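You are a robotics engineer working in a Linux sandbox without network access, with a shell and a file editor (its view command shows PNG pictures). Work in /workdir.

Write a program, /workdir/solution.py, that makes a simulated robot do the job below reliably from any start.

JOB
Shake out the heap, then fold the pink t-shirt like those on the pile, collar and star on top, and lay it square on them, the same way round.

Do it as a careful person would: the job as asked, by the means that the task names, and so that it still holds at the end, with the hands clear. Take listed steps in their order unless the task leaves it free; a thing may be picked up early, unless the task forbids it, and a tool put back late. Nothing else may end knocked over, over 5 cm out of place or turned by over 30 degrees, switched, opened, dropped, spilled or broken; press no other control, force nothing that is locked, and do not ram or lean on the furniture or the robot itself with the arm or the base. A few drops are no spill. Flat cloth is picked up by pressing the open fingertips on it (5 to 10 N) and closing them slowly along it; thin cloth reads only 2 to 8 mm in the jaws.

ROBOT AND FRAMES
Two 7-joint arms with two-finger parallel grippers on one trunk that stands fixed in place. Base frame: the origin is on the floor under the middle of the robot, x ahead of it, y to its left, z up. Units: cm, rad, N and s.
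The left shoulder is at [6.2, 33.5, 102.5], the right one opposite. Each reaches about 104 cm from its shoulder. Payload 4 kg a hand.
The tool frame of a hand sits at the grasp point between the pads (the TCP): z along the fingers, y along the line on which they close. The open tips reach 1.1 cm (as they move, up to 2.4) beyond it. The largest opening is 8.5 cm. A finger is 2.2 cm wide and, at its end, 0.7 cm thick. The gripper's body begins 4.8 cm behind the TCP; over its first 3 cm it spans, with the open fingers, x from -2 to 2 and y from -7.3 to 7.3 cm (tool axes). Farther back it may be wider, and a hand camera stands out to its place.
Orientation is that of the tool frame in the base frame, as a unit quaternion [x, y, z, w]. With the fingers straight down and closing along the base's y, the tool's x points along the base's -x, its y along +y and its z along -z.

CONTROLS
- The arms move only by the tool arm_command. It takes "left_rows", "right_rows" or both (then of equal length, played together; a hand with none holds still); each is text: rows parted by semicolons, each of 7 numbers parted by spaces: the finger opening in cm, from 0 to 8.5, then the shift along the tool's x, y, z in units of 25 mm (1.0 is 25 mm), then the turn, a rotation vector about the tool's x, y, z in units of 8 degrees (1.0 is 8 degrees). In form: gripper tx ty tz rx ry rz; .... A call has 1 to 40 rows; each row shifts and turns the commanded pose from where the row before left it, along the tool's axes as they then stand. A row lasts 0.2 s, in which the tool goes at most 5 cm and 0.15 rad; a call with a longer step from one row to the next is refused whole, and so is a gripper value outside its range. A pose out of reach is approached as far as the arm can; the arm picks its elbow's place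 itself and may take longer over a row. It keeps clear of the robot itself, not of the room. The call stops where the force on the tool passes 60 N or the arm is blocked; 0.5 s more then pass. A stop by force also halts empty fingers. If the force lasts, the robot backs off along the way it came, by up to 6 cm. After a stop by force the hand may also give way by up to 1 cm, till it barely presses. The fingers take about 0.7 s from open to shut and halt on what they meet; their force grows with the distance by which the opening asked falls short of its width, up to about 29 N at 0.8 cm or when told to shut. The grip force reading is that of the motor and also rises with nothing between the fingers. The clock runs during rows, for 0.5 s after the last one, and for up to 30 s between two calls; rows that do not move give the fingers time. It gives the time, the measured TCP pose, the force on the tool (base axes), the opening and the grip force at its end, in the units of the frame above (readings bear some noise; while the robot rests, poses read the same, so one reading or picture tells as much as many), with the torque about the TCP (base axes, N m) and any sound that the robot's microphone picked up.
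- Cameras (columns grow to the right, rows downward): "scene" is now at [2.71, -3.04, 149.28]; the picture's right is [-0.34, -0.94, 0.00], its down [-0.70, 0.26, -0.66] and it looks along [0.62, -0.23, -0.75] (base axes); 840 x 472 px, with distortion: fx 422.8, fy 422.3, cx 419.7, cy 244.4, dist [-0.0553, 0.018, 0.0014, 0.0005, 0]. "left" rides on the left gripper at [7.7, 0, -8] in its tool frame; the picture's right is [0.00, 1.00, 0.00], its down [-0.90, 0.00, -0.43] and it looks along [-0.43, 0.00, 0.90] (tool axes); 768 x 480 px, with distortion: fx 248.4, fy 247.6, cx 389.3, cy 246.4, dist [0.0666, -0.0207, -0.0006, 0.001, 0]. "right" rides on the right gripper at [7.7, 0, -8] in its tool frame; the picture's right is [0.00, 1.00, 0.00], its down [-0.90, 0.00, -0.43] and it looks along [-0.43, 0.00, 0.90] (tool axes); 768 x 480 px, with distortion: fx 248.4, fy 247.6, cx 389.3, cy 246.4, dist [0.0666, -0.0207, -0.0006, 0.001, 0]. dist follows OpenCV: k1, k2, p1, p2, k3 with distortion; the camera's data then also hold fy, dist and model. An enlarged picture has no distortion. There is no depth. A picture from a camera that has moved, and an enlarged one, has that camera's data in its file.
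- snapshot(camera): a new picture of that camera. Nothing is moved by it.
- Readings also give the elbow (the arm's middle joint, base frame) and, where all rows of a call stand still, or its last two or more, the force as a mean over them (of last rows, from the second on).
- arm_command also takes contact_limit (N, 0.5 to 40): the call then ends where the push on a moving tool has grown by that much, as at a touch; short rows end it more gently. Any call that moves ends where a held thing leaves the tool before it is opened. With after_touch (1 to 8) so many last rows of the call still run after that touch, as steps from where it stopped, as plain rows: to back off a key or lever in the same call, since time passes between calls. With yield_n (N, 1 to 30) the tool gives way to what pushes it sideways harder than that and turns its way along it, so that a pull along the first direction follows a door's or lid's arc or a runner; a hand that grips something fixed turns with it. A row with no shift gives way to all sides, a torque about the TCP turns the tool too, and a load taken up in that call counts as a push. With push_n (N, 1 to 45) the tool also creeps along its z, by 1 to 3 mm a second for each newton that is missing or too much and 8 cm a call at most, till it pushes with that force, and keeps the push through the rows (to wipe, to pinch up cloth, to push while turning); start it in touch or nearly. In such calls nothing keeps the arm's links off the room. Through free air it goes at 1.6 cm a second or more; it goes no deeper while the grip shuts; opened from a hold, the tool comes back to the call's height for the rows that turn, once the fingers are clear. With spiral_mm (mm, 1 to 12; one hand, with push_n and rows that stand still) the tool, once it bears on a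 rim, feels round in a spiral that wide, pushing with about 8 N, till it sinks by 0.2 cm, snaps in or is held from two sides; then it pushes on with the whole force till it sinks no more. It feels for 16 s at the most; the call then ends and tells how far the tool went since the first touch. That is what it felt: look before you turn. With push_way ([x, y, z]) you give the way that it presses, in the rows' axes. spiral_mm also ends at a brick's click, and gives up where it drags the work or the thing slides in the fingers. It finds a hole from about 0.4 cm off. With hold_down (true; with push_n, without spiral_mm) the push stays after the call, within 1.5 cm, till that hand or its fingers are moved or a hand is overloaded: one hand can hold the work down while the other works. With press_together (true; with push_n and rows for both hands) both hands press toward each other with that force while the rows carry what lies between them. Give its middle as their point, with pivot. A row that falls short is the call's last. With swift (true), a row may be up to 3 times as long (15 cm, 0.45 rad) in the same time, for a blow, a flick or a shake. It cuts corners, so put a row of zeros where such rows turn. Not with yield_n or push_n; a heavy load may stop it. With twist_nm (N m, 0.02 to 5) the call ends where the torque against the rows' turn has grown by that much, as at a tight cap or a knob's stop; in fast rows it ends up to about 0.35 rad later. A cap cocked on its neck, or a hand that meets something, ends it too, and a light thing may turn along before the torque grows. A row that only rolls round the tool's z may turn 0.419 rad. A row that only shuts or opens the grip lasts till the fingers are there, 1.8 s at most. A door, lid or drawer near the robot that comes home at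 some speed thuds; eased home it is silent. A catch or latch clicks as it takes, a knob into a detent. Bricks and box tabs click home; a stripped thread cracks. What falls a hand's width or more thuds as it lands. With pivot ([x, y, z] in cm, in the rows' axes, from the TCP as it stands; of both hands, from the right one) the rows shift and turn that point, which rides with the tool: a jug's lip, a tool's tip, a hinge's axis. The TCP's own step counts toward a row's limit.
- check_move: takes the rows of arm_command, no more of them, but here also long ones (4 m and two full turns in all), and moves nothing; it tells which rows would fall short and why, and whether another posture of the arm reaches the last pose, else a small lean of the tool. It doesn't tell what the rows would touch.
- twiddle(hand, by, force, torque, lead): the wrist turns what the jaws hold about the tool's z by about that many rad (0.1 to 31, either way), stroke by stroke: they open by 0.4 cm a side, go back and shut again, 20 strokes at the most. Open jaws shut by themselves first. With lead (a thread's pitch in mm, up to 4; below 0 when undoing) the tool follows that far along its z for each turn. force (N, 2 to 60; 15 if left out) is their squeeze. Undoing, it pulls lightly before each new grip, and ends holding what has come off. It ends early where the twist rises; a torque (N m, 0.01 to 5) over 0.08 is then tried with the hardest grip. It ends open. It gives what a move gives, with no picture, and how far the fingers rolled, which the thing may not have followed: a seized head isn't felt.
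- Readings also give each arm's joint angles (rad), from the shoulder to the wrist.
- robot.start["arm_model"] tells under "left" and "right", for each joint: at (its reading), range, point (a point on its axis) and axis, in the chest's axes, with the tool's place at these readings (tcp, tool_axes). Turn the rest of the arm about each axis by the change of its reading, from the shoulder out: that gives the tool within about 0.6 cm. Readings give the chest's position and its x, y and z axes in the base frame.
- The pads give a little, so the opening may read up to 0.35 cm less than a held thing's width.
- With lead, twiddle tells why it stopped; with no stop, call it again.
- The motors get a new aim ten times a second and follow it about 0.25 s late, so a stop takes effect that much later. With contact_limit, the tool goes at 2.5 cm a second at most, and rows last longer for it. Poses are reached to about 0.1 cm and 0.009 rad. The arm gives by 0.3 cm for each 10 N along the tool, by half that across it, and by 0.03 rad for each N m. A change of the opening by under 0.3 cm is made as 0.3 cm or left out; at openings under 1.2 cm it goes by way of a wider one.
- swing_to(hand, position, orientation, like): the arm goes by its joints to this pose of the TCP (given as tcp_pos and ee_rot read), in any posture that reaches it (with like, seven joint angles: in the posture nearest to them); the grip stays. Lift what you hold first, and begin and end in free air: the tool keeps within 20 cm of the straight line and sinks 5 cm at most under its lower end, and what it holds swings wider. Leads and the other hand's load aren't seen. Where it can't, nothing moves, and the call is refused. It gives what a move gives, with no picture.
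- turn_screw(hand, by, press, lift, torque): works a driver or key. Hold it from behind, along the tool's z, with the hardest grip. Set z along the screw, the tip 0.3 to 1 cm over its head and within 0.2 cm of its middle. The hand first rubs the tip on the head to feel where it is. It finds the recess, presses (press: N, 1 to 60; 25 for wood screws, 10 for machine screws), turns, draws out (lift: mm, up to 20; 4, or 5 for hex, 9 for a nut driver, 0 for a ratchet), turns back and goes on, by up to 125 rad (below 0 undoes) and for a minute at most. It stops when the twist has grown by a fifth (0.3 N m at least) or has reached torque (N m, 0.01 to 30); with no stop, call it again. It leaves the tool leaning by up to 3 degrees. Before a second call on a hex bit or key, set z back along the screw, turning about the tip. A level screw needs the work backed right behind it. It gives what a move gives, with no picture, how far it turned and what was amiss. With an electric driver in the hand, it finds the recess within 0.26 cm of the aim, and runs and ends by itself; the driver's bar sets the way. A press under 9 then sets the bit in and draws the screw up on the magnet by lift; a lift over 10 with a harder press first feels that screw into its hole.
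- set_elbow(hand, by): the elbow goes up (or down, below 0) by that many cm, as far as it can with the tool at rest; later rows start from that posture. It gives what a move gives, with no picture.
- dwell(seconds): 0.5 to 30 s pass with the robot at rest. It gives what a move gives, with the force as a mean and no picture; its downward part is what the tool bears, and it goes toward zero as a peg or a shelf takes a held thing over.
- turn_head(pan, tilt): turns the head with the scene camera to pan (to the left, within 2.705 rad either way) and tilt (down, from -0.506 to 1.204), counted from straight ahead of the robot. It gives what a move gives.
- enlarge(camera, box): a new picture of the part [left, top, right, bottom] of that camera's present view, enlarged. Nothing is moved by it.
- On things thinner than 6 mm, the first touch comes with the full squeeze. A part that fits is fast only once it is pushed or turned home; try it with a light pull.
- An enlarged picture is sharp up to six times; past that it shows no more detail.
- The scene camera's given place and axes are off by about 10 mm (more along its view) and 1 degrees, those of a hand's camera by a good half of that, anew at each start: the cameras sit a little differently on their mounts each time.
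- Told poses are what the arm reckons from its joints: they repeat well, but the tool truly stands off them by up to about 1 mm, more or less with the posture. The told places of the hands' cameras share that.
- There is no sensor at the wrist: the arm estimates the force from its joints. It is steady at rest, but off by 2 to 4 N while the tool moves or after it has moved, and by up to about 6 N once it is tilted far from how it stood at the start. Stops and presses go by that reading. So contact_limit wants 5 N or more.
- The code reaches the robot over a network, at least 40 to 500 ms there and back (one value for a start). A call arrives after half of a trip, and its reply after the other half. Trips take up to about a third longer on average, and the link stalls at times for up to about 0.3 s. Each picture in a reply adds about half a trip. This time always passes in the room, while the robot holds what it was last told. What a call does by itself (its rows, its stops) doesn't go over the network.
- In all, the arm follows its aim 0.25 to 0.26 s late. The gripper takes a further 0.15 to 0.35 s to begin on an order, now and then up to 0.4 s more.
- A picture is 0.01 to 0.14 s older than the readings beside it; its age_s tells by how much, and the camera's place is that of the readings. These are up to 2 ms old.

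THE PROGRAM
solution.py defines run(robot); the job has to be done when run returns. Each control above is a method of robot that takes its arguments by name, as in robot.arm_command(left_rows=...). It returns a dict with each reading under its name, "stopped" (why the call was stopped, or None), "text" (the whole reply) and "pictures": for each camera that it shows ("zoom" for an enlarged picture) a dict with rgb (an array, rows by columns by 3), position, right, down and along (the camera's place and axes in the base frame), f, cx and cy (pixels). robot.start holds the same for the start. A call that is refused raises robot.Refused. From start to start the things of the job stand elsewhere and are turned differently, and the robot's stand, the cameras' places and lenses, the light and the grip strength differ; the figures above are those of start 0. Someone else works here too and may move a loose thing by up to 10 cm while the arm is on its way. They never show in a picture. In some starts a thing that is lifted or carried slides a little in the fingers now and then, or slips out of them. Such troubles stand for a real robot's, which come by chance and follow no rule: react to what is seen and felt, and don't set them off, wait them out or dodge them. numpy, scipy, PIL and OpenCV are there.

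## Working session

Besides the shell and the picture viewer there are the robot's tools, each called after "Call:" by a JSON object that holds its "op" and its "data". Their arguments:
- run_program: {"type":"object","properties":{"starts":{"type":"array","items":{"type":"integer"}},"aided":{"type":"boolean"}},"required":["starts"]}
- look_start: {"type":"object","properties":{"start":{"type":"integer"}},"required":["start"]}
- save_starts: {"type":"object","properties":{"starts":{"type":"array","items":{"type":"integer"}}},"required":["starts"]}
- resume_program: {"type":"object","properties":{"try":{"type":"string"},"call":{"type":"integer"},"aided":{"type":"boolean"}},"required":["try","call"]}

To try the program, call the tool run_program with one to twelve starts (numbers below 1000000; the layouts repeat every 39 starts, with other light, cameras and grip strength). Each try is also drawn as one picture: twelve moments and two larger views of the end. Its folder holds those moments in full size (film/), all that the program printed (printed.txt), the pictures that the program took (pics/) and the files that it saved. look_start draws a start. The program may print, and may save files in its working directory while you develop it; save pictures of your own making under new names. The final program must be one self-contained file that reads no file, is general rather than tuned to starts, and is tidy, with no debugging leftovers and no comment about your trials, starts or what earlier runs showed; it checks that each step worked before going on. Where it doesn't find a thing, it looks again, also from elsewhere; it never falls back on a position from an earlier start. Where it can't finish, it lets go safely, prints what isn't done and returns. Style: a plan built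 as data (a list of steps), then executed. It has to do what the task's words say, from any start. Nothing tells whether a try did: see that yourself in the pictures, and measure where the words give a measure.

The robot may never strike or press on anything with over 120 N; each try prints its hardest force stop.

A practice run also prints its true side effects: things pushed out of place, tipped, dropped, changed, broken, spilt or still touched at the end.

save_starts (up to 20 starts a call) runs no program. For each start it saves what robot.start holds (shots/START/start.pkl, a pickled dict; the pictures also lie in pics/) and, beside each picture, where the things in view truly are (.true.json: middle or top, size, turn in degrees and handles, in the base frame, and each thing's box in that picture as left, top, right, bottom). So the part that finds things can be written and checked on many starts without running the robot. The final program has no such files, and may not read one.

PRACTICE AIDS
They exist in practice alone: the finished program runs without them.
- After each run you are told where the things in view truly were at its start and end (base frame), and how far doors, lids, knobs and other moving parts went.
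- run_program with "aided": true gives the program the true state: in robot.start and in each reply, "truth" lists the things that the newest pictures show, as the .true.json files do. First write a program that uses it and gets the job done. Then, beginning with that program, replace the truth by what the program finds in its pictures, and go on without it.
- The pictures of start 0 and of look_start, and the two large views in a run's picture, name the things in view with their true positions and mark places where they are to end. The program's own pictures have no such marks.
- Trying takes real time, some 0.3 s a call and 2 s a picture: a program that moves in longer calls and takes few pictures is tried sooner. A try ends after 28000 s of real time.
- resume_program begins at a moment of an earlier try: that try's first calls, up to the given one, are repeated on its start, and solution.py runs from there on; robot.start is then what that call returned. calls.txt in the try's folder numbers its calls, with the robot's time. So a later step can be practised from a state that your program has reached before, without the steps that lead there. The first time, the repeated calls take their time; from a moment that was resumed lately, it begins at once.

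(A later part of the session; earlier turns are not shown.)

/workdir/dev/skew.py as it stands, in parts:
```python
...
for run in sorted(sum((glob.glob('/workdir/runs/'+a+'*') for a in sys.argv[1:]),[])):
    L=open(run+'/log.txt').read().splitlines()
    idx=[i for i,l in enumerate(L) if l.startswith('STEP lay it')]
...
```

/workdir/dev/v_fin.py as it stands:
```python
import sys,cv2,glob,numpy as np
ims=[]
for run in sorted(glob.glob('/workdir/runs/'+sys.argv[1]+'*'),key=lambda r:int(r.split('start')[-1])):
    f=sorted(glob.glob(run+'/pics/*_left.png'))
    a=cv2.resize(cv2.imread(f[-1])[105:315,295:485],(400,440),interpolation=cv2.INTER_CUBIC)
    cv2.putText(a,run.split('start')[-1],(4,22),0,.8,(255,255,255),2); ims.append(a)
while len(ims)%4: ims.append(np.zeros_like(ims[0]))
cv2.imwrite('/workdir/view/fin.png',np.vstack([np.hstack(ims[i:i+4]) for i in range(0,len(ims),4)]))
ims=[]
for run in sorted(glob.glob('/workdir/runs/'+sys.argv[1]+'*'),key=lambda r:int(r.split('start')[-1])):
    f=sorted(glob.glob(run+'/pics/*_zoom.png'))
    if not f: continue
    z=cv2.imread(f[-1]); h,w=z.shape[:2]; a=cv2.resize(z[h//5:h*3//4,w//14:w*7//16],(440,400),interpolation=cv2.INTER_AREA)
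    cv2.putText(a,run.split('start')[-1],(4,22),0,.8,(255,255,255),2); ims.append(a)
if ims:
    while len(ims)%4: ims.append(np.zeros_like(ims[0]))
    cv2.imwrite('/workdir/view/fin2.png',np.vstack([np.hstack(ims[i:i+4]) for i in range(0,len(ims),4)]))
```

```bash
cd /workdir; grep -H "NEAT\|STACKED\|TROUBLE\|PILE MOVED" runs/024_start*/log.txt | sed 's/runs\/024_start//; s/\/log.txt//' | cut -c1-230; python dev/v_fin.py 024
```

```text
83:NEAT? rise 3.86 edges 0.82 size 0.2 1.1 sticks 0.02 star [1.99, -0.01] centre [0.55, 0.13] turn 0.73
83:STACKED True
84:NEAT? rise 3.38 edges 0.55 size -0.5 -0.5 sticks 0.32 star [0.69, 0.19] centre [-0.29, 0.22] turn -0.07
84:STACKED True
85:NEAT? rise 3.98 edges 1.1 size 0.2 -0.6 sticks 0.43 star [0.8, 0.14] centre [-0.63, -0.02] turn -2.48
85:STACKED True
86:TROUBLE a hand has no cloth in it
86:NEAT? rise 3.48 edges 1.05 size -0.5 -0.5 sticks 0.35 star [1.35, -0.03] centre [-0.48, 0.09] turn -2.0
86:STACKED True
87:NEAT? rise 3.61 edges 1.05 size 0.8 0.0 sticks 0.11 star [1.09, -0.61] centre [-0.23, -0.1] turn -2.68
87:STACKED True
88:TROUBLE a hand has no cloth in it
88:TROUBLE a hand has no cloth in it
88:NEAT? rise 3.61 edges 1.72 size 0.7 1.3 sticks 0.21 star [1.89, 0.29] centre [0.26, -0.19] turn 4.71
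88:STACKED True
89:NEAT? rise 4.0 edges 1.18 size 0.1 -0.9 sticks 0.3 star [1.19, 0.98] centre [-0.41, 0.27] turn 2.34
89:STACKED True
90:NEAT? rise 3.49 edges 1.12 size -0.2 -0.5 sticks 0.34 star [-0.53, -0.17] centre [-0.73, -0.19] turn -1.84
90:STACKED True
91:NEAT? rise 3.54 edges 1.07 size 0.6 0.5 sticks 0.36 star [1.84, 1.57] centre [0.12, 0.4] turn 2.2
91:STACKED True
92:NEAT? rise 3.46 edges 0.97 size 0.9 0.0 sticks 0.5 star [1.04, 0.75] centre [-0.28, 0.37] turn 1.51
92:STACKED True
93:NEAT? rise 3.52 edges 0.78 size -0.7 -0.4 sticks 0.46 star [1.0, 0.12] centre [-0.4, 0.17] turn 0.22
93:STACKED True
94:PILE MOVED
94:TROUBLE back to spreading from fold the hem to the collar
94:TROUBLE a hand has no cloth in it
94:TROUBLE back to spreading from fold the right side in
94:NEAT? rise 3.84 edges 1.26 size 0.2 -1.3 sticks 0.19 star [2.06, 1.61] centre [0.02, -0.2] turn -1.97
94:STACKED True
```

View /workdir/view/fin.png

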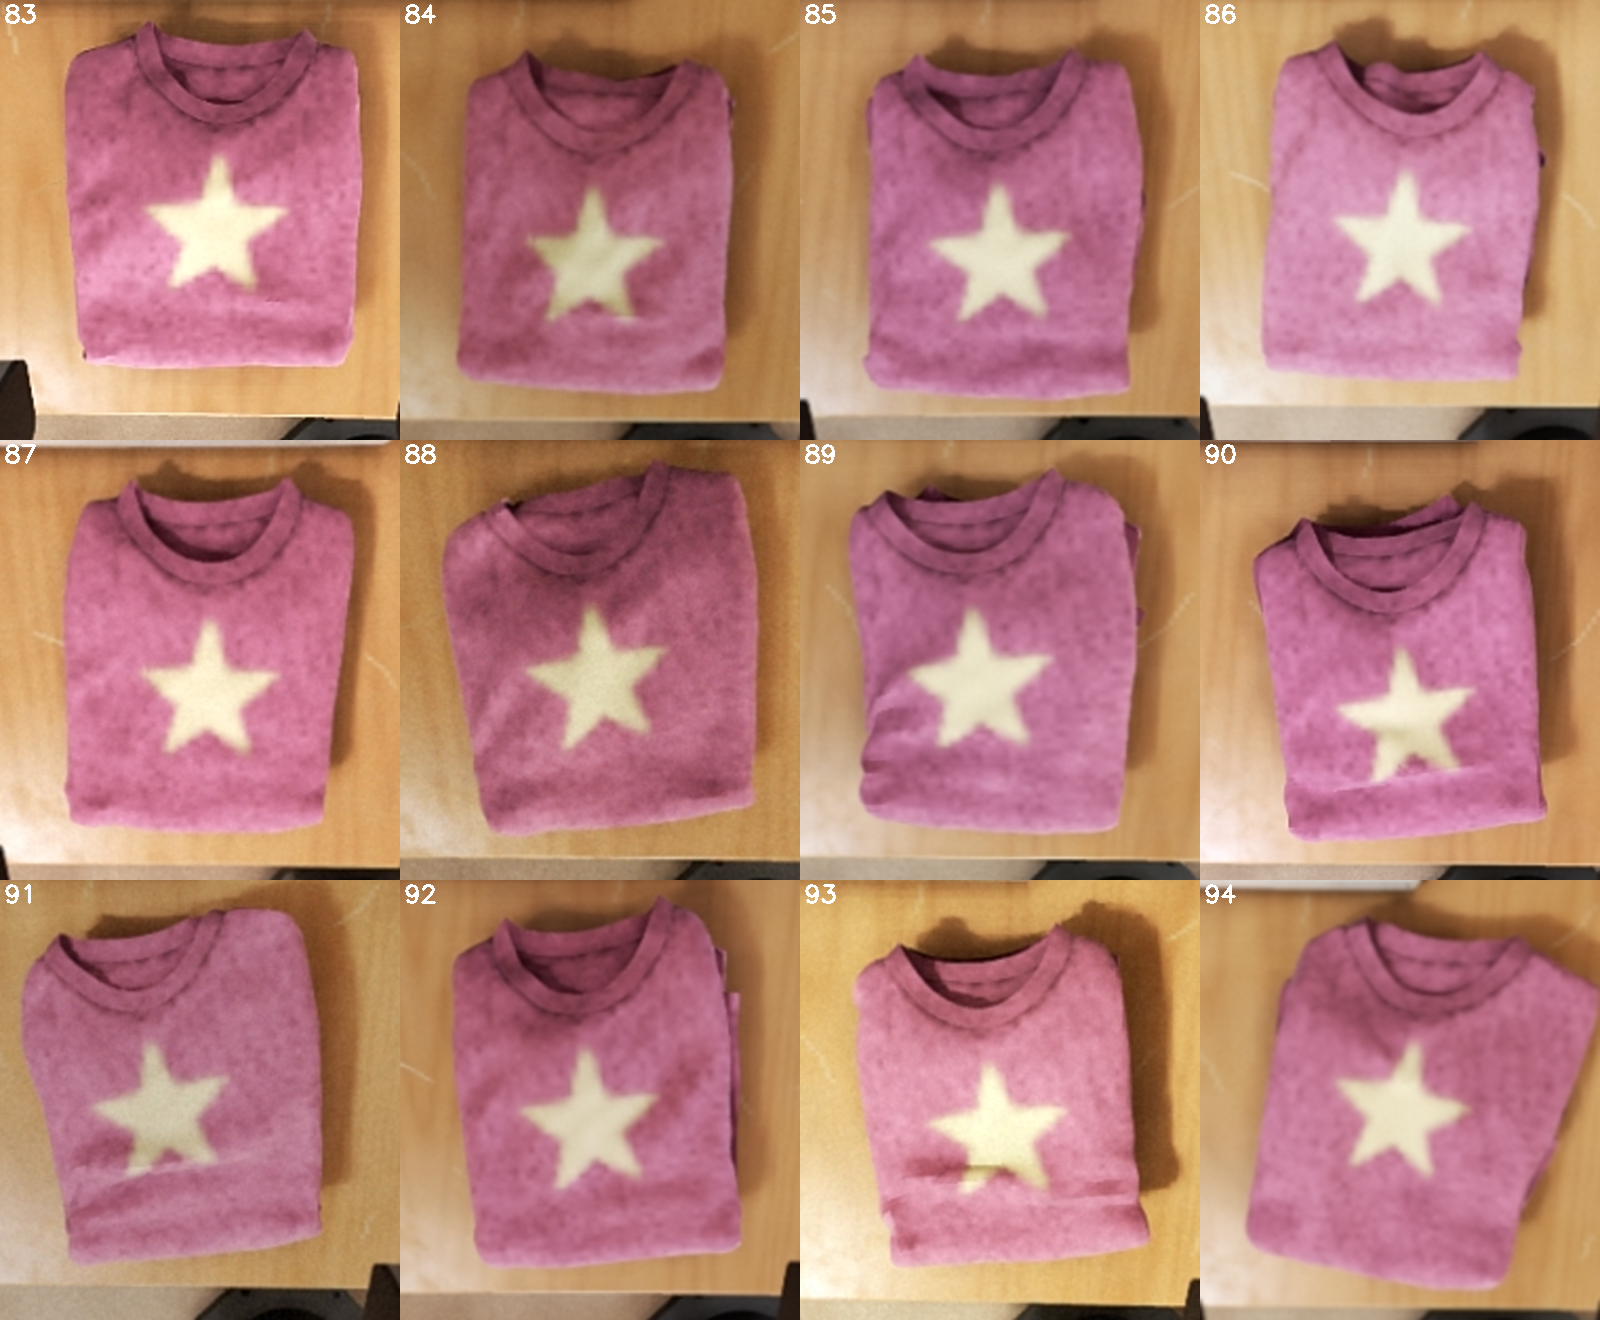

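View /workdir/view/fin2.png

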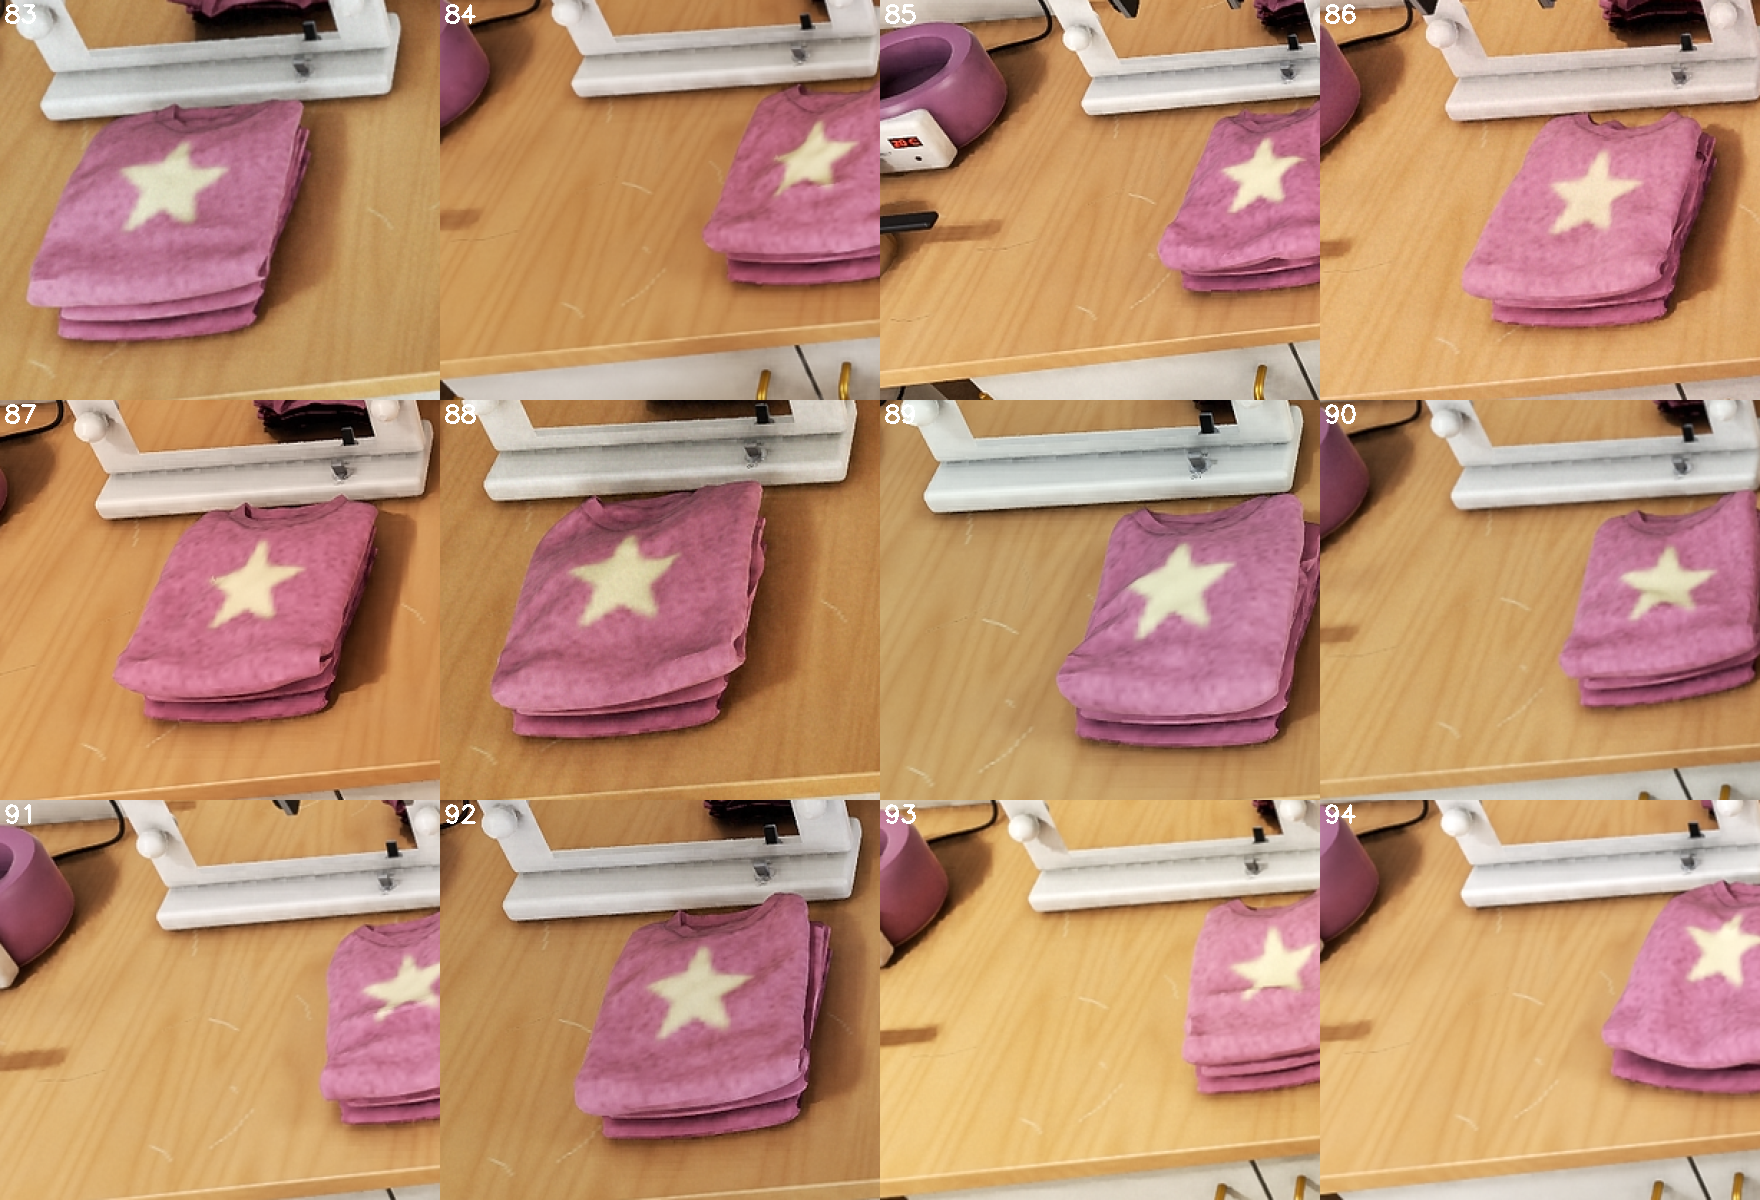

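```bash
cd /workdir; grep -v "^#\|^  P" runs/024_start94/log.txt | cut -c1-220
```

```text
STEP find the pile and the heap 0.0
SWING right [-0.169, 0.363, -0.091, 1.269, 0.035, 1.51, 0.867] [51.98, -38.01, 109.01]
SWING left [0.278, 0.4, 0.012, 1.211, -0.005, 1.531, 0.518] [52.03, 20.07, 109.08]
mount [-0.02, -0.3, -0.16, -0.02, 0.35, 0.17] 540 445
mount [0.02, -0.38, 1.18, -0.77, 0.33, 0.38] 431 303
pile [65.36, 22.72] -0.24 21.6 18.9 80.55 star [-2.43, -0.21] 38.31
SURVEY 299.44 [51.25, -38.5] [73.25, -16.5]
STEP shake out the heap 30.8
PINCH {'right': ([62.5, -27.2], [0.0, 0.0, -1.0], 20)}
HANG 38.75 False
SURVEY 460.38 [50.25, -37.5] [71.25, -4.25]
STEP shake out the heap 46.4
PINCH {'right': ([60.8, -5.5], [0.06, 0.16, -0.98], 71)}
HANG 53.0 False
SURVEY 545.5 [50.25, -43.0] [72.5, 2.25]
STEP spread it face down 63.4
SHOWS 1 [(2.33, -167), (2.53, -22), (2.54, -23)]
SHOWS 3 [(2.57, 1), (2.57, 1), (2.58, 170)]
PAIR False [(-1.2, 'corners')]
PINCH {'left': ([63.5, -0.3], [0.17, -0.05, -0.98], -16), 'right': ([61.6, -41.1], [0.17, -0.02, -0.98], -8)}
SPAN 43.59
HANG 15.75 False
SURVEY 667.38 [53.5, -37.0] [79.5, 10.0]
STEP spread it face down 83.7
SHOWS 1 [(1.78, 38), (1.78, 38), (2.03, 177)]
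SHOWS 3 [(2.08, -146), (2.12, -144), (2.32, -150)]
PAIR False [(-1.2, 'corners')]
PINCH {'left': ([57.4, 8.1], [0.15, 0.09, -0.98], 33), 'right': ([78.0, -12.0], [0.24, 0.25, -0.94], 46)}
SPAN 30.71
HANG 35.5 False
SURVEY 742.75 [47.0, -24.0] [84.25, 11.5]
STEP spread it face down 104.9
SHOWS 1 [(1.54, -81), (1.54, -81), (1.54, -82)]
SHOWS 3 [(1.41, -137), (1.43, -116), (1.43, -116)]
PAIR False [(-1.2, 'corners')]
PINCH {'left': ([52.9, -22.7], [-0.04, -0.5, -0.87], 85), 'right': ([82.7, -14.2], [0.26, 0.43, -0.87], 59)}
SPAN 30.84
HANG 33.5 True
SURVEY 1023.62 [50.75, -25.0] [91.75, 9.75]
FLAT? 1.87 neck 2.79 off [-35.91, 0.85] -182.2 long 31.6 top -6.14 sleeves -18.84 17.08 narrowest 0.0
STEP spread it face down 125.8
SHOWS 1 [(1.87, -179), (2.1, 23), (2.22, 61)]
SHOWS 3 [(0.8, 116), (0.94, 120), (0.96, 118)]
top 15.0 4.6
TOP True [(np.float64(1.9), 'shoulders')]
PINCH {'left': ([61.0, -24.2], [-0.01, -0.5, -0.87], 89), 'right': ([87.8, -9.4], [0.37, 0.67, -0.64], 61)}
SPAN 30.46
HANG 33.0 True
SURVEY 1177.38 [47.75, -28.0] [86.25, 9.0]
FLAT? 0.4 neck 1.43 off [-4.81, -3.42] 2.2 long 38.93 top 0.52 sleeves -14.89 23.21 narrowest 0.0
STEP spread it face down 148.6
SHOWS 1 [(0.25, 2), (0.25, 2), (0.25, 2)]
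hem 0 1.23
SHOWS 3 [(1.05, 13), (1.05, 13), (1.05, 13)]
top 15.0 0.22
HEM True [(2.0, 'hem'), (np.float64(0.4), 'shoulders')]
PINCH {'left': ([84.7, 4.4], [0.5, -0.05, -0.87], -6), 'right': ([85.6, -23.4], [0.46, -0.19, -0.87], -22)}
SPAN 28.99
HANG 43.0 False
SURVEY 1377.31 [46.75, -31.75] [90.25, 13.25]
FLAT? 0.39 neck 1.44 off [-1.59, 0.48] -2.01 long 41.86 top -0.68 sleeves -23.17 22.11 narrowest 30.7
STEP spread it face down 176.2
SHOWS 1 [(0.24, 6), (0.24, 6), (0.24, 6)]
hem 0 0.8
SHOWS 3 [(0.75, -1), (0.75, 0), (0.75, -1)]
top 15.0 0.12
TOP True [(0.5, 'hem'), (np.float64(1.9), 'shoulders')]
PINCH {'left': ([54.3, 6.7], [0.17, -0.04, -0.98], -14), 'right': ([54.1, -22.8], [0.17, 0.04, -0.98], 13)}
SPAN 31.36
HANG 30.25 False
SURVEY 1311.81 [48.25, -32.5] [90.5, 13.5]
FLAT? 0.44 neck 1.41 off [-3.36, 5.02] 11.06 long 40.59 top -0.99 sleeves -22.34 23.26 narrowest 0.0
STEP spread it face down 198.0
SHOWS 1 [(0.28, 16), (0.28, 16), (0.28, 16)]
hem 0 0.55
SHOWS 3 [(1.28, 9), (1.29, 6), (1.29, 6)]
HEM True [(2.0, 'hem')]
PINCH {'left': ([82.0, 11.7], [0.34, -0.01, -0.94], -1), 'right': ([89.7, -14.5], [0.49, 0.11, -0.87], 13)}
SPAN 28.99
HANG 42.0 False
SURVEY 1335.06 [47.25, -30.25] [91.5, 11.5]
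FLAT? 0.33 neck 1.35 off [-1.11, 1.57] 3.78 long 42.69 top -0.92 sleeves -19.29 22.5 narrowest 31.0
STEP spread it face down 221.8
SHOWS 1 [(0.21, 10), (0.21, 10), (0.21, 10)]
hem 0 1.1
SHOWS 3 [(1.07, 14), (1.07, 14), (1.07, 14)]
top 15.0 0.2
TOP True [(0.5, 'hem'), (np.float64(1.9), 'shoulders')]
PINCH {'left': ([53.3, 1.4], [0.17, -0.01, -0.98], -5), 'right': ([58.1, -27.4], [0.17, 0.02, -0.98], 7)}
SPAN 31.35
HANG 28.5 False
SURVEY 1255.0 [47.75, -29.75] [88.0, 11.75]
FLAT? 0.57 neck 1.87 off [-3.87, 2.49] 1.15 long 38.64 top -0.96 sleeves -21.04 17.44 narrowest 0.0
STEP spread it face down 244.0
SHOWS 1 [(0.35, 8), (0.35, 8), (0.35, 8)]
hem 0 0.8
SHOWS 3 [(1.09, -13), (1.09, -13), (1.09, -13)]
top 15.0 0.13
HEM True [(2.0, 'hem'), (np.float64(0.4), 'shoulders')]
PINCH {'left': ([83.7, 10.2], [0.5, -0.02, -0.87], -2), 'right': ([87.2, -17.8], [0.49, 0.1, -0.87], 11)}
SPAN 27.5
HANG 43.0 False
SURVEY 1386.75 [46.75, -31.25] [91.0, 12.25]
FLAT? 0.55 neck 1.12 off [-1.1, -0.59] -0.95 long 42.7 top -0.63 sleeves -20.98 22.71 narrowest 31.3
EDGES left [9.5, 13.7, 12.2, 9.7, 7.0, 7.1, 7.1, 7.1, 7.2, 7.1, 7.2, 7.1] 42.7 [-0.4, 2.0]
EDGES right [9.9, 12.0, 11.7, 11.0, 6.6, 6.8, 6.9, 6.6, 6.9, 7.0, 7.0, 7.0] 42.7 [-0.4, 2.0]
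STEP turn the right corner in 270.7
PINCH {'right': ([88.9, -19.9], [0.41, 0.04, -0.91], 0)}
SURVEY 1163.81 [47.0, -29.5] [90.25, 12.0]
EDGES left [9.0, 13.5, 12.5, 9.9, 7.0, 7.0, 7.0, 6.8, 6.9, 6.9, 6.9, 6.8] 43.2 [0.0, 2.0]
EDGES right [5.8, 8.3, 10.6, 9.6, 6.4, 0.2, -0.2, -0.8, -1.3, -1.8, -2.4, -3.0] 43.2 [0.0, 2.0]
EDGES left [9.0, 13.5, 12.5, 9.9, 7.0, 7.0, 7.0, 6.8, 6.9, 6.9, 6.9, 6.8] 43.2 [0.0, 2.0]
EDGES right [5.8, 8.3, 10.6, 9.6, 6.4, 0.2, -0.2, -0.8, -1.3, -1.8, -2.4, -3.0] 43.2 [0.0, 2.0]
STEP turn the left corner in 282.4
PINCH {'left': ([85.7, 6.9], [0.4, -0.1, -0.91], -8)}
SURVEY 964.31 [47.25, -29.5] [90.25, 11.0]
EDGES left [5.0, 8.3, 10.9, 11.0, 6.1, 2.1, 0.6, 0.0, -0.4, -0.5, -1.1, -1.5] 43.2 [0.2, 1.8]
EDGES right [5.8, 8.3, 10.6, 9.6, 6.7, 0.2, -0.2, -0.6, -1.1, -1.7, -2.4, -3.0] 43.2 [0.2, 1.8]
EDGES left [5.0, 8.3, 10.9, 11.0, 6.1, 2.1, 0.6, 0.0, -0.4, -0.5, -1.1, -1.5] 43.2 [0.2, 1.8]
EDGES right [5.8, 8.3, 10.6, 9.6, 6.7, 0.2, -0.2, -0.6, -1.1, -1.7, -2.4, -3.0] 43.2 [0.2, 1.8]
STEP fold the right side in 291.9
PINCH {'right': ([62.0, -27.4], [-0.0, 0.03, -1.0], 7)}
EDGE [9.2, 9.4, 9.4, 9.4, 9.5, 9.6, 9.6, 9.4, 9.1]
FLAP right -0.8 0.7
EDGE [9.2, 9.4, 9.4, 9.4, 9.5, 9.6, 9.6, 9.4, 9.1]
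FLAP right -1.99 0.7
EDGE [9.2, 9.4, 9.4, 9.7, 9.6, 9.6, 9.8, 9.6, 9.1]
FLAP right -3.18 0.85
SURVEY 838.94 [47.25, -19.25] [90.25, 11.0]
EDGES left [5.0, 8.3, 10.9, 11.0, 6.1, 2.1, 0.6, 0.2, -0.4, -0.5, -1.1, -1.5] 43.2 [-0.1, 2.0]
EDGES right [0.1, 0.2, 0.3, 0.6, 0.8, 0.5, -0.0, -0.5, -1.1, -1.7, -2.4, -3.0] 43.2 [-0.1, 2.0]
EDGES left [5.0, 8.3, 10.9, 11.0, 6.1, 2.1, 0.6, 0.2, -0.4, -0.5, -1.1, -1.5] 43.2 [-0.1, 2.0]
EDGES right [0.1, 0.2, 0.3, 0.6, 0.8, 0.5, -0.0, -0.5, -1.1, -1.7, -2.4, -3.0] 43.2 [-0.1, 2.0]
STEP fold the left side in 308.1
PINCH {'left': ([58.0, 8.4], [0.0, -0.03, -1.0], 7)}
   MISSED 1.13 {'left': [58.0, 8.5, 79.2], 'right': [49.7, -45.1, 111.3]} []
EDGE [8.8, 9.3, 9.6, 9.8, 10.1, 10.1, 10.1, 9.9, 9.6]
FLAP left -1.45 1.2
EDGE [8.5, 8.8, 9.2, 9.3, 9.6, 9.9, 9.6, 9.6, 9.6]
FLAP left -3.49 0.7
EDGE [8.1, 8.3, 8.6, 8.6, 8.8, 9.2, 9.1, 9.2, 9.6]
FLAP left -4.68 -0.05
PILE MOVED
pile [66.95, 23.32] -11.6 23.0 20.9 80.62 star [-1.91, -1.0] 37.31
SURVEY 699.38 [47.25, -19.5] [90.25, 1.0]
EDGES left [-2.0, -1.3, -1.0, -0.7, -0.4, -0.2, -0.4, -0.8, -1.1, -1.5, -1.9, -2.5] 43.2 [-0.1, 2.4]
EDGES right [-0.9, -0.8, -0.5, -0.3, -0.1, -0.3, -0.9, -1.5, -2.1, -2.5, -3.3, -4.0] 43.2 [-0.1, 2.4]
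BUNDLE [22.41, 0.19] 1.02 16.8 -3.8 0.95 42.2
STEP fold the hem to the collar 326.4
PINCH {'right': ([86.5, -10.1], [0.39, 0.2, -0.9], 27)}
PINCH {'left': ([85.2, -2.3], [0.48, -0.13, -0.87], -12)}
   MISSED 1.12 {'left': [84.1, -2.0, 79.4], 'right': [86.5, -12.2, 81.1]} []
SURVEY 399.5 [47.75, -19.75] [71.25, 0.25]
BUNDLE [12.91, -0.52] -1.38 -1.9 -2.7 0.96 23.5
EDGES left [-1.5, -1.8, -1.4, -1.4, -1.3, -1.0, -1.1, -0.9, -0.9, -0.8, -0.7, -0.7] 23.8 [0.5, 2.3]
EDGES right [-1.2, -0.8, -0.3, -0.2, -0.1, 0.2, 0.3, 0.5, 0.7, 0.6, 0.7, 0.7] 23.8 [0.5, 2.3]
TROUBLE back to spreading from fold the hem to the collar
STEP spread it face down 348.7
SHOWS 1 [(3.77, 101), (3.79, -90), (3.81, -89)]
SHOWS 3 [(4.22, 99), (4.24, 60), (4.32, 118)]
SINGLE False []
PINCH {'right': ([68.5, -1.3], [0.15, 0.08, -0.98], 27)}
   MISSED 1.18 {'left': [49.7, 35.1, 111.3], 'right': [68.1, -1.4, 79.5]} []
HANG 33.75 False
SURVEY 444.88 [47.75, -36.0] [69.5, -2.0]
STEP spread it face down 365.4
SHOWS 1 [(3.18, -17), (3.18, -17), (3.52, 154)]
SHOWS 3 [(1.84, 175), (1.88, 173), (2.92, -168)]
SINGLE False []
PINCH {'right': ([60.0, -4.0], [0.0, 0.0, -1.0], 59)}
HANG 49.5 False
SURVEY 512.62 [53.25, -44.0] [68.5, -1.0]
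STEP spread it face down 382.2
SHOWS 1 [(3.02, -178), (3.19, -2), (3.19, -2)]
SHOWS 3 [(2.11, -174), (2.14, -172), (2.79, -7)]
PAIR False [(-1.2, 'corners')]
PINCH {'left': ([60.5, -3.6], [0.16, -0.06, -0.98], -20), 'right': ([60.6, -41.9], [0.17, -0.03, -0.98], -9)}
SPAN 46.22
HANG 27.75 False
SURVEY 834.5 [55.0, -38.5] [85.0, 10.25]
STEP spread it face down 404.8
SHOWS 1 [(2.14, 178), (2.17, 180), (2.36, -26)]
SHOWS 3 [(0.61, 127), (0.62, 128), (1.06, 131)]
top 15.0 1.4
TOP False [(np.float64(1.9), 'shoulders')]
PINCH {'left': ([81.2, -18.0], [0.53, -0.36, -0.77], -34), 'right': ([57.7, -36.3], [0.15, -0.09, -0.98], -33)}
SPAN 30.69
HANG 39.75 True
SURVEY 1016.25 [47.25, -28.5] [81.75, 10.25]
FLAT? 0.52 neck 2.02 off [-8.71, -0.43] 0.9 long 33.83 top -0.13 sleeves -16.84 21.56 narrowest 0.0
STEP spread it face down 427.7
SHOWS 1 [(0.33, 0), (0.33, 0), (0.33, 0)]
hem 0 2.48
SHOWS 3 [(1.5, -11), (1.5, 22), (1.51, 24)]
HEM True [(2.0, 'hem')]
PINCH {'left': ([80.1, 6.4], [0.28, -0.2, -0.94], -35), 'right': ([80.5, -20.8], [0.34, 0.06, -0.94], 10)}
SPAN 28.99
HANG 42.25 False
SURVEY 1337.69 [47.75, -29.25] [91.0, 9.75]
FLAT? 0.49 neck 0.93 off [-0.65, -0.21] 0.67 long 42.86 top -0.15 sleeves -18.72 20.79 narrowest 31.0
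EDGES left [7.8, 11.0, 9.6, 8.0, 5.9, 5.9, 6.0, 6.0, 6.2, 6.1, 6.1, 6.4] 43.0 [0.1, 1.3]
EDGES right [8.2, 8.4, 8.7, 8.3, 5.1, 5.1, 5.2, 5.2, 5.4, 5.4, 5.4, 5.3] 43.0 [0.1, 1.3]
STEP turn the right corner in 450.0
PINCH {'right': ([89.4, -19.1], [0.44, 0.04, -0.9], 0)}
   MISSED 1.18 {'left': [49.7, 35.1, 111.3], 'right': [88.4, -19.2, 79.4]} []
SURVEY 1134.31 [47.75, -27.75] [91.0, 9.5]
EDGES left [7.8, 11.0, 9.6, 8.1, 5.9, 5.9, 5.9, 6.0, 6.0, 6.0, 5.8, 5.8] 43.5 [0.4, 1.2]
EDGES right [5.1, 7.2, 5.9, 4.5, -0.2, -0.8, -1.0, -1.3, -1.6, -2.1, -2.2, -2.4] 43.5 [0.4, 1.2]
EDGES left [7.8, 11.0, 9.6, 8.1, 5.9, 5.9, 5.9, 6.0, 6.0, 6.0, 5.8, 5.8] 43.5 [0.4, 1.2]
EDGES right [5.1, 7.2, 5.9, 4.5, -0.2, -0.8, -1.0, -1.3, -1.6, -2.1, -2.2, -2.4] 43.5 [0.4, 1.2]
STEP turn the left corner in 461.4
PINCH {'left': ([85.3, 7.1], [0.4, -0.1, -0.91], -8)}
SURVEY 925.5 [48.0, -27.5] [91.0, 9.25]
EDGES left [2.5, 6.2, 9.6, 8.6, 6.1, 1.8, 0.3, -0.6, -1.6, -2.3, -2.8, -3.0] 43.2 [0.5, 2.2]
EDGES right [4.9, 7.0, 6.1, 4.6, -0.1, -0.5, -1.0, -1.4, -1.8, -2.2, -2.5, -2.8] 43.2 [0.5, 2.2]
EDGES left [2.5, 6.2, 9.6, 8.6, 6.1, 1.8, 0.3, -0.6, -1.6, -2.3, -2.8, -3.0] 43.2 [0.5, 2.2]
EDGES right [4.9, 7.0, 6.1, 4.6, -0.1, -0.5, -1.0, -1.4, -1.8, -2.2, -2.5, -2.8] 43.2 [0.5, 2.2]
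STEP fold the right side in 471.6
PINCH {'right': ([59.5, -25.2], [-0.01, 0.03, -1.0], 9)}
   MISSED 1.24 {'left': [49.7, 35.1, 111.3], 'right': [59.5, -25.2, 79.2]} []
TROUBLE a hand has no cloth in it
SURVEY 911.38 [48.0, -26.25] [90.75, 9.0]
EDGES left [2.5, 6.2, 9.6, 8.6, 6.1, 1.9, 0.3, -0.6, -1.6, -2.3, -2.8, -3.0] 43.2 [0.6, 2.2]
EDGES right [3.9, 5.5, 4.5, 3.6, 0.1, -0.2, -0.8, -1.3, -1.6, -2.2, -2.5, -2.8] 43.2 [0.6, 2.2]
EDGES left [2.5, 6.2, 9.6, 8.6, 6.1, 1.9, 0.3, -0.6, -1.6, -2.3, -2.8, -3.0] 43.2 [0.6, 2.2]
EDGES right [3.9, 5.5, 4.5, 3.6, 0.1, -0.2, -0.8, -1.3, -1.6, -2.2, -2.5, -2.8] 43.2 [0.6, 2.2]
TROUBLE back to spreading from fold the right side in
FLAT? 2.1 neck 4.17 off [-40.07, 3.76] 168.51 long 39.97 top -0.95 sleeves -16.81 18.42 narrowest 6.2
STEP spread it face down 480.3
SHOWS 1 [(2.1, 170), (2.1, 171), (2.25, 63)]
SHOWS 3 [(1.04, 2), (1.05, 0), (1.15, -2)]
top 15.0 0.14
TOP False [(np.float64(-0.1), 'shoulders')]
PINCH {'left': ([55.8, 3.7], [0.17, -0.05, -0.98], -16), 'right': ([57.1, -23.8], [0.17, 0.03, -0.98], 11)}
SPAN 31.5
HANG 29.5 False
SURVEY 1010.06 [53.5, -26.25] [92.0, 7.25]
FLAT? 0.4 neck 0.54 off [-15.72, 14.77] 77.45 long 33.63 top -0.08 sleeves -21.28 17.1 narrowest 0.0
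STEP spread it face down 503.8
SHOWS 1 [(0.25, 87), (0.25, 87), (0.25, 87)]
hem 0 2.51
SHOWS 3 [(0.87, 109), (0.91, 108), (1.0, 89)]
top 15.0 13.48
top 12.5 15.27
top 15.0 13.36
top 12.5 14.95
top 15.0 2.14
TOP True [(0.0, 'hem'), (np.float64(0.4), 'shoulders')]
PINCH {'left': ([55.2, -20.2], [-0.1, -0.33, -0.94], 73), 'right': ([85.5, -19.4], [0.38, 0.32, -0.87], 40)}
SPAN 29.93
HANG 29.0 False
SURVEY 1175.0 [47.5, -28.75] [87.5, 11.0]
FLAT? 0.31 neck 1.77 off [-5.35, 2.55] 8.68 long 38.87 top -0.43 sleeves -16.87 19.51 narrowest 0.0
STEP spread it face down 526.9
SHOWS 1 [(0.19, 13), (0.19, 13), (0.19, 12)]
hem 0 inf
hem 2.5 inf
hem 5 inf
hem 0 inf
hem 2.5 inf
hem 5 inf
hem 0 inf
hem 2.5 inf
hem 5 inf
SHOWS 3 [(1.32, -8), (1.32, -8), (1.33, -9)]
PAIR True [(-1.2, 'corners')]
PINCH {'left': ([53.1, 4.5], [0.13, 0.12, -0.98], 42), 'right': ([86.2, -16.4], [0.37, 0.33, -0.87], 42)}
SPAN 43.33
HANG 28.25 False
SURVEY 782.81 [54.0, -38.25] [81.75, 9.75]
STEP spread it face down 549.3
SHOWS 1 [(1.96, -179), (2.3, 31), (2.34, 19)]
SHOWS 3 [(0.44, -133), (0.44, -132), (0.96, -136)]
top 15.0 1.13
TOP False [(np.float64(1.9), 'shoulders')]
PINCH {'left': ([56.0, 6.4], [-0.04, -0.17, -0.98], 78), 'right': ([79.2, -12.0], [0.24, 0.25, -0.94], 46)}
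SPAN 30.75
HANG 38.75 True
SURVEY 976.0 [46.25, -33.5] [84.75, 11.0]
FLAT? 0.71 neck 1.77 off [-11.34, 5.84] 29.87 long 35.16 top -1.15 sleeves -15.75 23.41 narrowest 0.0
STEP spread it face down 572.4
SHOWS 1 [(0.44, 30), (0.44, 30), (0.44, 30)]
hem 0 2.99
SHOWS 3 [(1.24, -17), (1.24, -17), (1.4, -20)]
HEM True [(2.0, 'hem')]
PINCH {'left': ([70.1, 7.4], [-0.02, -0.17, -0.98], 84), 'right': ([83.8, -15.5], [0.33, 0.08, -0.94], 13)}
SPAN 27.11
HANG 41.5 False
SURVEY 1347.69 [47.5, -29.25] [91.25, 14.0]
FLAT? 0.33 neck 0.47 off [-0.8, 1.46] -3.66 long 42.1 top 0.15 sleeves -22.67 20.75 narrowest 30.2
EDGES left [6.6, 11.0, 10.0, 8.8, 6.9, 6.0, 5.8, 5.7, 5.1, 5.1, 5.2, 4.9] 41.8 [0.5, 0.7]
EDGES right [8.7, 12.8, 12.0, 11.1, 5.8, 5.7, 5.6, 6.0, 5.9, 5.9, 5.9, 5.8] 41.8 [0.5, 0.7]
STEP turn the right corner in 595.0
PINCH {'right': ([89.0, -17.6], [0.44, 0.04, -0.9], 0)}
SURVEY 1159.19 [47.25, -26.75] [91.5, 14.0]
EDGES left [6.9, 10.8, 10.0, 8.6, 6.4, 6.0, 5.7, 5.8, 4.8, 5.2, 5.1, 5.0] 43.1 [0.8, 0.7]
EDGES right [4.1, 6.9, 9.0, 10.8, 7.7, -0.8, -1.0, -1.5, -1.7, -2.0, -2.4, -2.6] 43.1 [0.8, 0.7]
EDGES left [6.9, 10.8, 10.0, 8.6, 6.4, 6.0, 5.7, 5.8, 4.8, 5.2, 5.1, 5.0] 43.1 [0.8, 0.7]
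EDGES right [4.1, 6.9, 9.0, 10.8, 7.7, -0.8, -1.0, -1.5, -1.7, -2.0, -2.4, -2.6] 43.1 [0.8, 0.7]
STEP turn the left corner in 606.9
PINCH {'left': ([86.4, 8.1], [0.43, -0.1, -0.9], -8)}
SURVEY 991.75 [47.5, -26.75] [91.25, 13.25]
EDGES left [3.4, 7.2, 10.0, 8.0, 5.4, 1.9, 0.5, -0.0, -0.5, -0.8, -1.2, -1.5] 43.3 [1.1, 1.4]
EDGES right [3.6, 6.7, 9.0, 10.8, 7.8, -0.8, -1.2, -1.8, -2.1, -2.3, -2.9, -3.2] 43.3 [1.1, 1.4]
EDGES left [3.4, 7.2, 10.0, 8.0, 5.4, 1.9, 0.5, -0.0, -0.5, -0.8, -1.2, -1.5] 43.3 [1.1, 1.4]
EDGES right [3.6, 6.7, 9.0, 10.8, 7.8, -0.8, -1.2, -1.8, -2.1, -2.3, -2.9, -3.2] 43.3 [1.1, 1.4]
STEP fold the right side in 616.2
PINCH {'right': ([63.4, -24.5], [-0.0, 0.03, -1.0], 4)}
EDGE [3.0, 3.0, 9.2, 9.3, 9.2, 9.1, 9.0, 8.9, 8.8]
FLAP right 0.6 -0.55
SURVEY 859.62 [47.5, -16.25] [91.25, 13.25]
EDGES left [3.4, 7.4, 10.0, 8.0, 5.4, 1.9, 0.5, -0.0, -0.5, -0.8, -1.2, -1.5] 43.3 [0.8, 1.4]
EDGES right [-0.7, -0.8, -0.8, -0.8, -0.8, -1.0, -1.0, -1.5, -2.1, -2.3, -2.9, -3.2] 43.3 [0.8, 1.4]
EDGES left [3.4, 7.4, 10.0, 8.0, 5.4, 1.9, 0.5, -0.0, -0.5, -0.8, -1.2, -1.5] 43.3 [0.8, 1.4]
EDGES right [-0.7, -0.8, -0.8, -0.8, -0.8, -1.0, -1.0, -1.5, -2.1, -2.3, -2.9, -3.2] 43.3 [0.8, 1.4]
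STEP fold the left side in 628.5
PINCH {'left': ([58.2, 6.0], [0.0, -0.03, -1.0], 4)}
EDGE [4.8, 6.6, 10.2, 10.3, 10.7, 10.8, 10.7, 10.7, 10.4]
FLAP left 6.45 0.75
EDGE [3.5, 4.7, 9.5, 9.8, 9.9, 10.2, 10.4, 10.2, 10.3]
FLAP left 5.17 0.1
SURVEY 752.88 [48.0, -16.5] [91.25, 4.5]
EDGES left [0.6, 0.2, 0.4, 0.7, 0.7, 0.6, 0.5, 0.2, -0.5, -0.8, -1.2, -1.5] 43.3 [0.8, 1.4]
EDGES right [-0.7, -0.8, -0.4, -0.4, -0.8, -0.9, -1.0, -1.5, -1.9, -2.3, -2.9, -3.2] 43.3 [0.8, 1.4]
BUNDLE [22.27, 0.72] 0.51 17.2 -2.5 0.94 42.5
STEP fold the hem to the collar 639.3
PINCH {'right': ([87.0, -8.8], [0.4, 0.18, -0.9], 24)}
PINCH {'left': ([86.0, 0.9], [0.48, -0.15, -0.87], -15)}
   MISSED 1.19 {'left': [84.8, 1.2, 79.4], 'right': [86.9, -10.8, 81.1]} []
SURVEY 423.81 [48.0, -16.5] [71.0, 4.75]
BUNDLE [12.82, 0.43] 0.47 -1.7 -1.8 0.96 23.5
STEP lay it on the pile 661.8
pile [66.94, 23.32] -11.19 23.0 20.9 80.51 star [-1.93, -1.0] 37.5
PINCH {'left': ([66.1, 0.5], [0.03, -0.37, -0.93], 94), 'right': ([67.0, -11.4], [-0.04, 0.54, -0.84], -86)}
pile [66.92, 23.12] -13.16 23.2 19.6 84.35 star [0.07, 0.81] 34.75
NEAT? rise 3.84 edges 1.26 size 0.2 -1.3 sticks 0.19 star [2.06, 1.61] centre [0.02, -0.2] turn -1.97
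STACKED True
STEP take the hands away 688.9
```

```bash
cd /workdir; grep -n "" runs/024_start94/log.txt | sed -n '/STEP fold the left side in 308/,/STEP fold the hem/p' | cut -c1-330 | head -40; ls runs/024_start94/pics | head -300 | tr '\n' ' ' | sed 's/\.json//g' | cut -c1-3000; ls dev
```

```text
241:STEP fold the left side in 308.1
242:PINCH {'left': ([58.0, 8.4], [0.0, -0.03, -1.0], 7)}
243:#108 t=311.9 n=13 real=18  l:[58.57, 9.37, 79.69] g0.4 F[-0.1, 3.2, 11.6] q[0.932, -0.806] r:[49.38, -45.47, 111.76] g8.51 F[-1.4, 1.9, 3.1] q[1.257, 0.955]
244:   MISSED 1.13 {'left': [58.0, 8.5, 79.2], 'right': [49.7, -45.1, 111.3]} []
245:#109 t=314.6 n=9 real=34  l:[59.77, -10.6, 83.2] g0.35 F[0.2, -0.2, -0.9] q[1.358, -0.923]
246:  P 110 snapshot left
247:EDGE [8.8, 9.3, 9.6, 9.8, 10.1, 10.1, 10.1, 9.9, 9.6]
248:FLAP left -1.45 1.2
249:#111 t=316.6 n=1 real=19  l:[59.95, -12.65, 83.1] g0.35 F[0.1, 1.6, -0.3] q[1.312, -0.944]
250:  P 112 snapshot left
251:EDGE [8.5, 8.8, 9.2, 9.3, 9.6, 9.9, 9.6, 9.6, 9.6]
252:FLAP left -3.49 0.7
253:#113 t=317.8 n=1 real=7  l:[59.98, -13.67, 83.16] g0.35 F[-0.3, 0.8, -0.1] q[1.267, -0.962]
254:  P 114 snapshot left
255:EDGE [8.1, 8.3, 8.6, 8.6, 8.8, 9.2, 9.1, 9.2, 9.6]
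256:FLAP left -4.68 -0.05
257:#115 t=322.2 n=12 real=14  l:[57.7, -3.58, 116.18] g8.48 F[0.8, -0.5, 0.5] q[1.368, -0.579] r:[49.41, -45.46, 111.75] g8.51 F[-1.2, -0.1, 2.3] q[1.257, 0.955]
258:  P 116 snapshot left
259:PILE MOVED
260:#117 t=324.1 n=3 real=2  l:[62.29, 9.05, 108.79] g8.48 F[-0.7, -0.1, 0.6] q[1.382, -0.597] r:[49.44, -45.45, 111.77] g8.51 F[-1.0, 1.7, 2.7] q[1.257, 0.955]
261:  P 118 snapshot left
262:#119 t=326.4 n=3 real=2  l:[62.25, 23.01, 108.88] g8.48 F[-0.6, 0.1, 0.1] q[1.274, -0.358] r:[49.41, -45.45, 111.79] g8.51 F[-1.0, 1.8, 1.8] q[1.257, 0.953]
263:  P 120 snapshot left
264:pile [66.95, 23.32] -11.6 23.0 20.9 80.62 star [-1.91, -1.0] 37.31
265:SURVEY 699.38 [47.25, -19.5] [90.25, 1.0]
266:EDGES left [-2.0, -1.3, -1.0, -0.7, -0.4, -0.2, -0.4, -0.8, -1.1, -1.5, -1.9, -2.5] 43.2 [-0.1, 2.4]
267:EDGES right [-0.9, -0.8, -0.5, -0.3, -0.1, -0.3, -0.9, -1.5, -2.1, -2.5, -3.3, -4.0] 43.2 [-0.1, 2.4]
268:BUNDLE [22.41, 0.19] 1.02 16.8 -3.8 0.95 42.2
269:STEP fold the hem to the collar 326.4
000_left 000_left.png 000_right 000_right.png 000_scene 000_scene.png 002_left 002_left.png 003_right 003_right.png 008_left 008_left.png 009_right 009_right.png 011_left 011_left.png 012_right 012_right.png 015_left 015_left.png 016_right 016_right.png 018_left 018_left.png 019_right 019_right.png 022_left 022_left.png 026_scene 026_scene.png 029_left 029_left.png 033_scene 033_scene.png 036_left 036_left.png 043_scene 043_scene.png 046_left 046_left.png 053_scene 053_scene.png 056_left 056_left.png 062_scene 062_scene.png 065_left 065_left.png 072_scene 072_scene.png 074_left 074_left.png 081_scene 081_scene.png 083_left 083_left.png 090_scene 090_scene.png 092_left 092_left.png 098_scene 098_scene.png 100_left 100_left.png 106_scene 106_scene.png 108_left 108_left.png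 114_scene 114_scene.png 116_left 116_left.png 120_left 120_left.png 123_left 123_left.png 127_right 127_right.png 129_right 129_right.png 131_right 131_right.png 134_left 134_left.png 137_left 137_left.png 140_left 140_left.png 142_left 142_left.png 144_left 144_left.png 146_left 146_left.png 148_left 148_left.png 155_left 155_left.png 156_zoom 156_zoom.png 160_scene 160_scene.png 162_left 162_left.png 165_scene 165_scene.png 167_left 167_left.png 173_scene 173_scene.png 175_left 175_left.png 181_scene 181_scene.png 183_left 183_left.png 188_scene 188_scene.png 190_left 190_left.png 193_left 193_left.png 197_left 197_left.png 199_zoom 199_zoom.png 201_left 201_left.png 202_zoom 202_zoom.png 208_scene 208_scene.png 210_left 210_left.png 215_scene 215_scene.png 217_left 217_left.png 222_scene 222_scene.png 224_left 224_left.png 229_scene 229_scene.png 231_left 231_left.png 236_scene 236_scene.png 238_left 238_left.png 241_left 241_left.png 244_left 244_left.png 248_right 248_right.png 250_left 250_left.png 253_left 253_left.png 255_left 255_left.png 257_left 257_left.png 264_left 264_left.png 266_left 266_left.png 268_left 268_left.png 272_left 272_left.png 274_left 274_left.png 275_zoom 275_zoom.png 
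__pycache__
base.py
bear.py
brief.py
cal.py
cal2.py
cmid.py
corners.py
data.py
data2.py
e1.py
e2.py
e3.py
exp0.py
exp1.py
exp2.py
exp3.py
fake.py
fake2.py
foldview.py
geo.py
kin.py
lay.py
lib2.py
masks009.pkl
montage.py
per.py
pinches.py
resume.json
resume.py
resume_std.py
seg.py
skew.py
summ.py
t10.py
t11.py
t12.py
t13.py
t3.py
t4.py
t5.py
t6.py
t7.py
t8.py
t9.py
tops.py
tp.py
tsee.py
v_bundle.py
v_end.py
v_fin.py
v_l2.py
v_lay.py
v_mid.py
v_pinch.py
v_sb.py
v_st.py
vis.py
```

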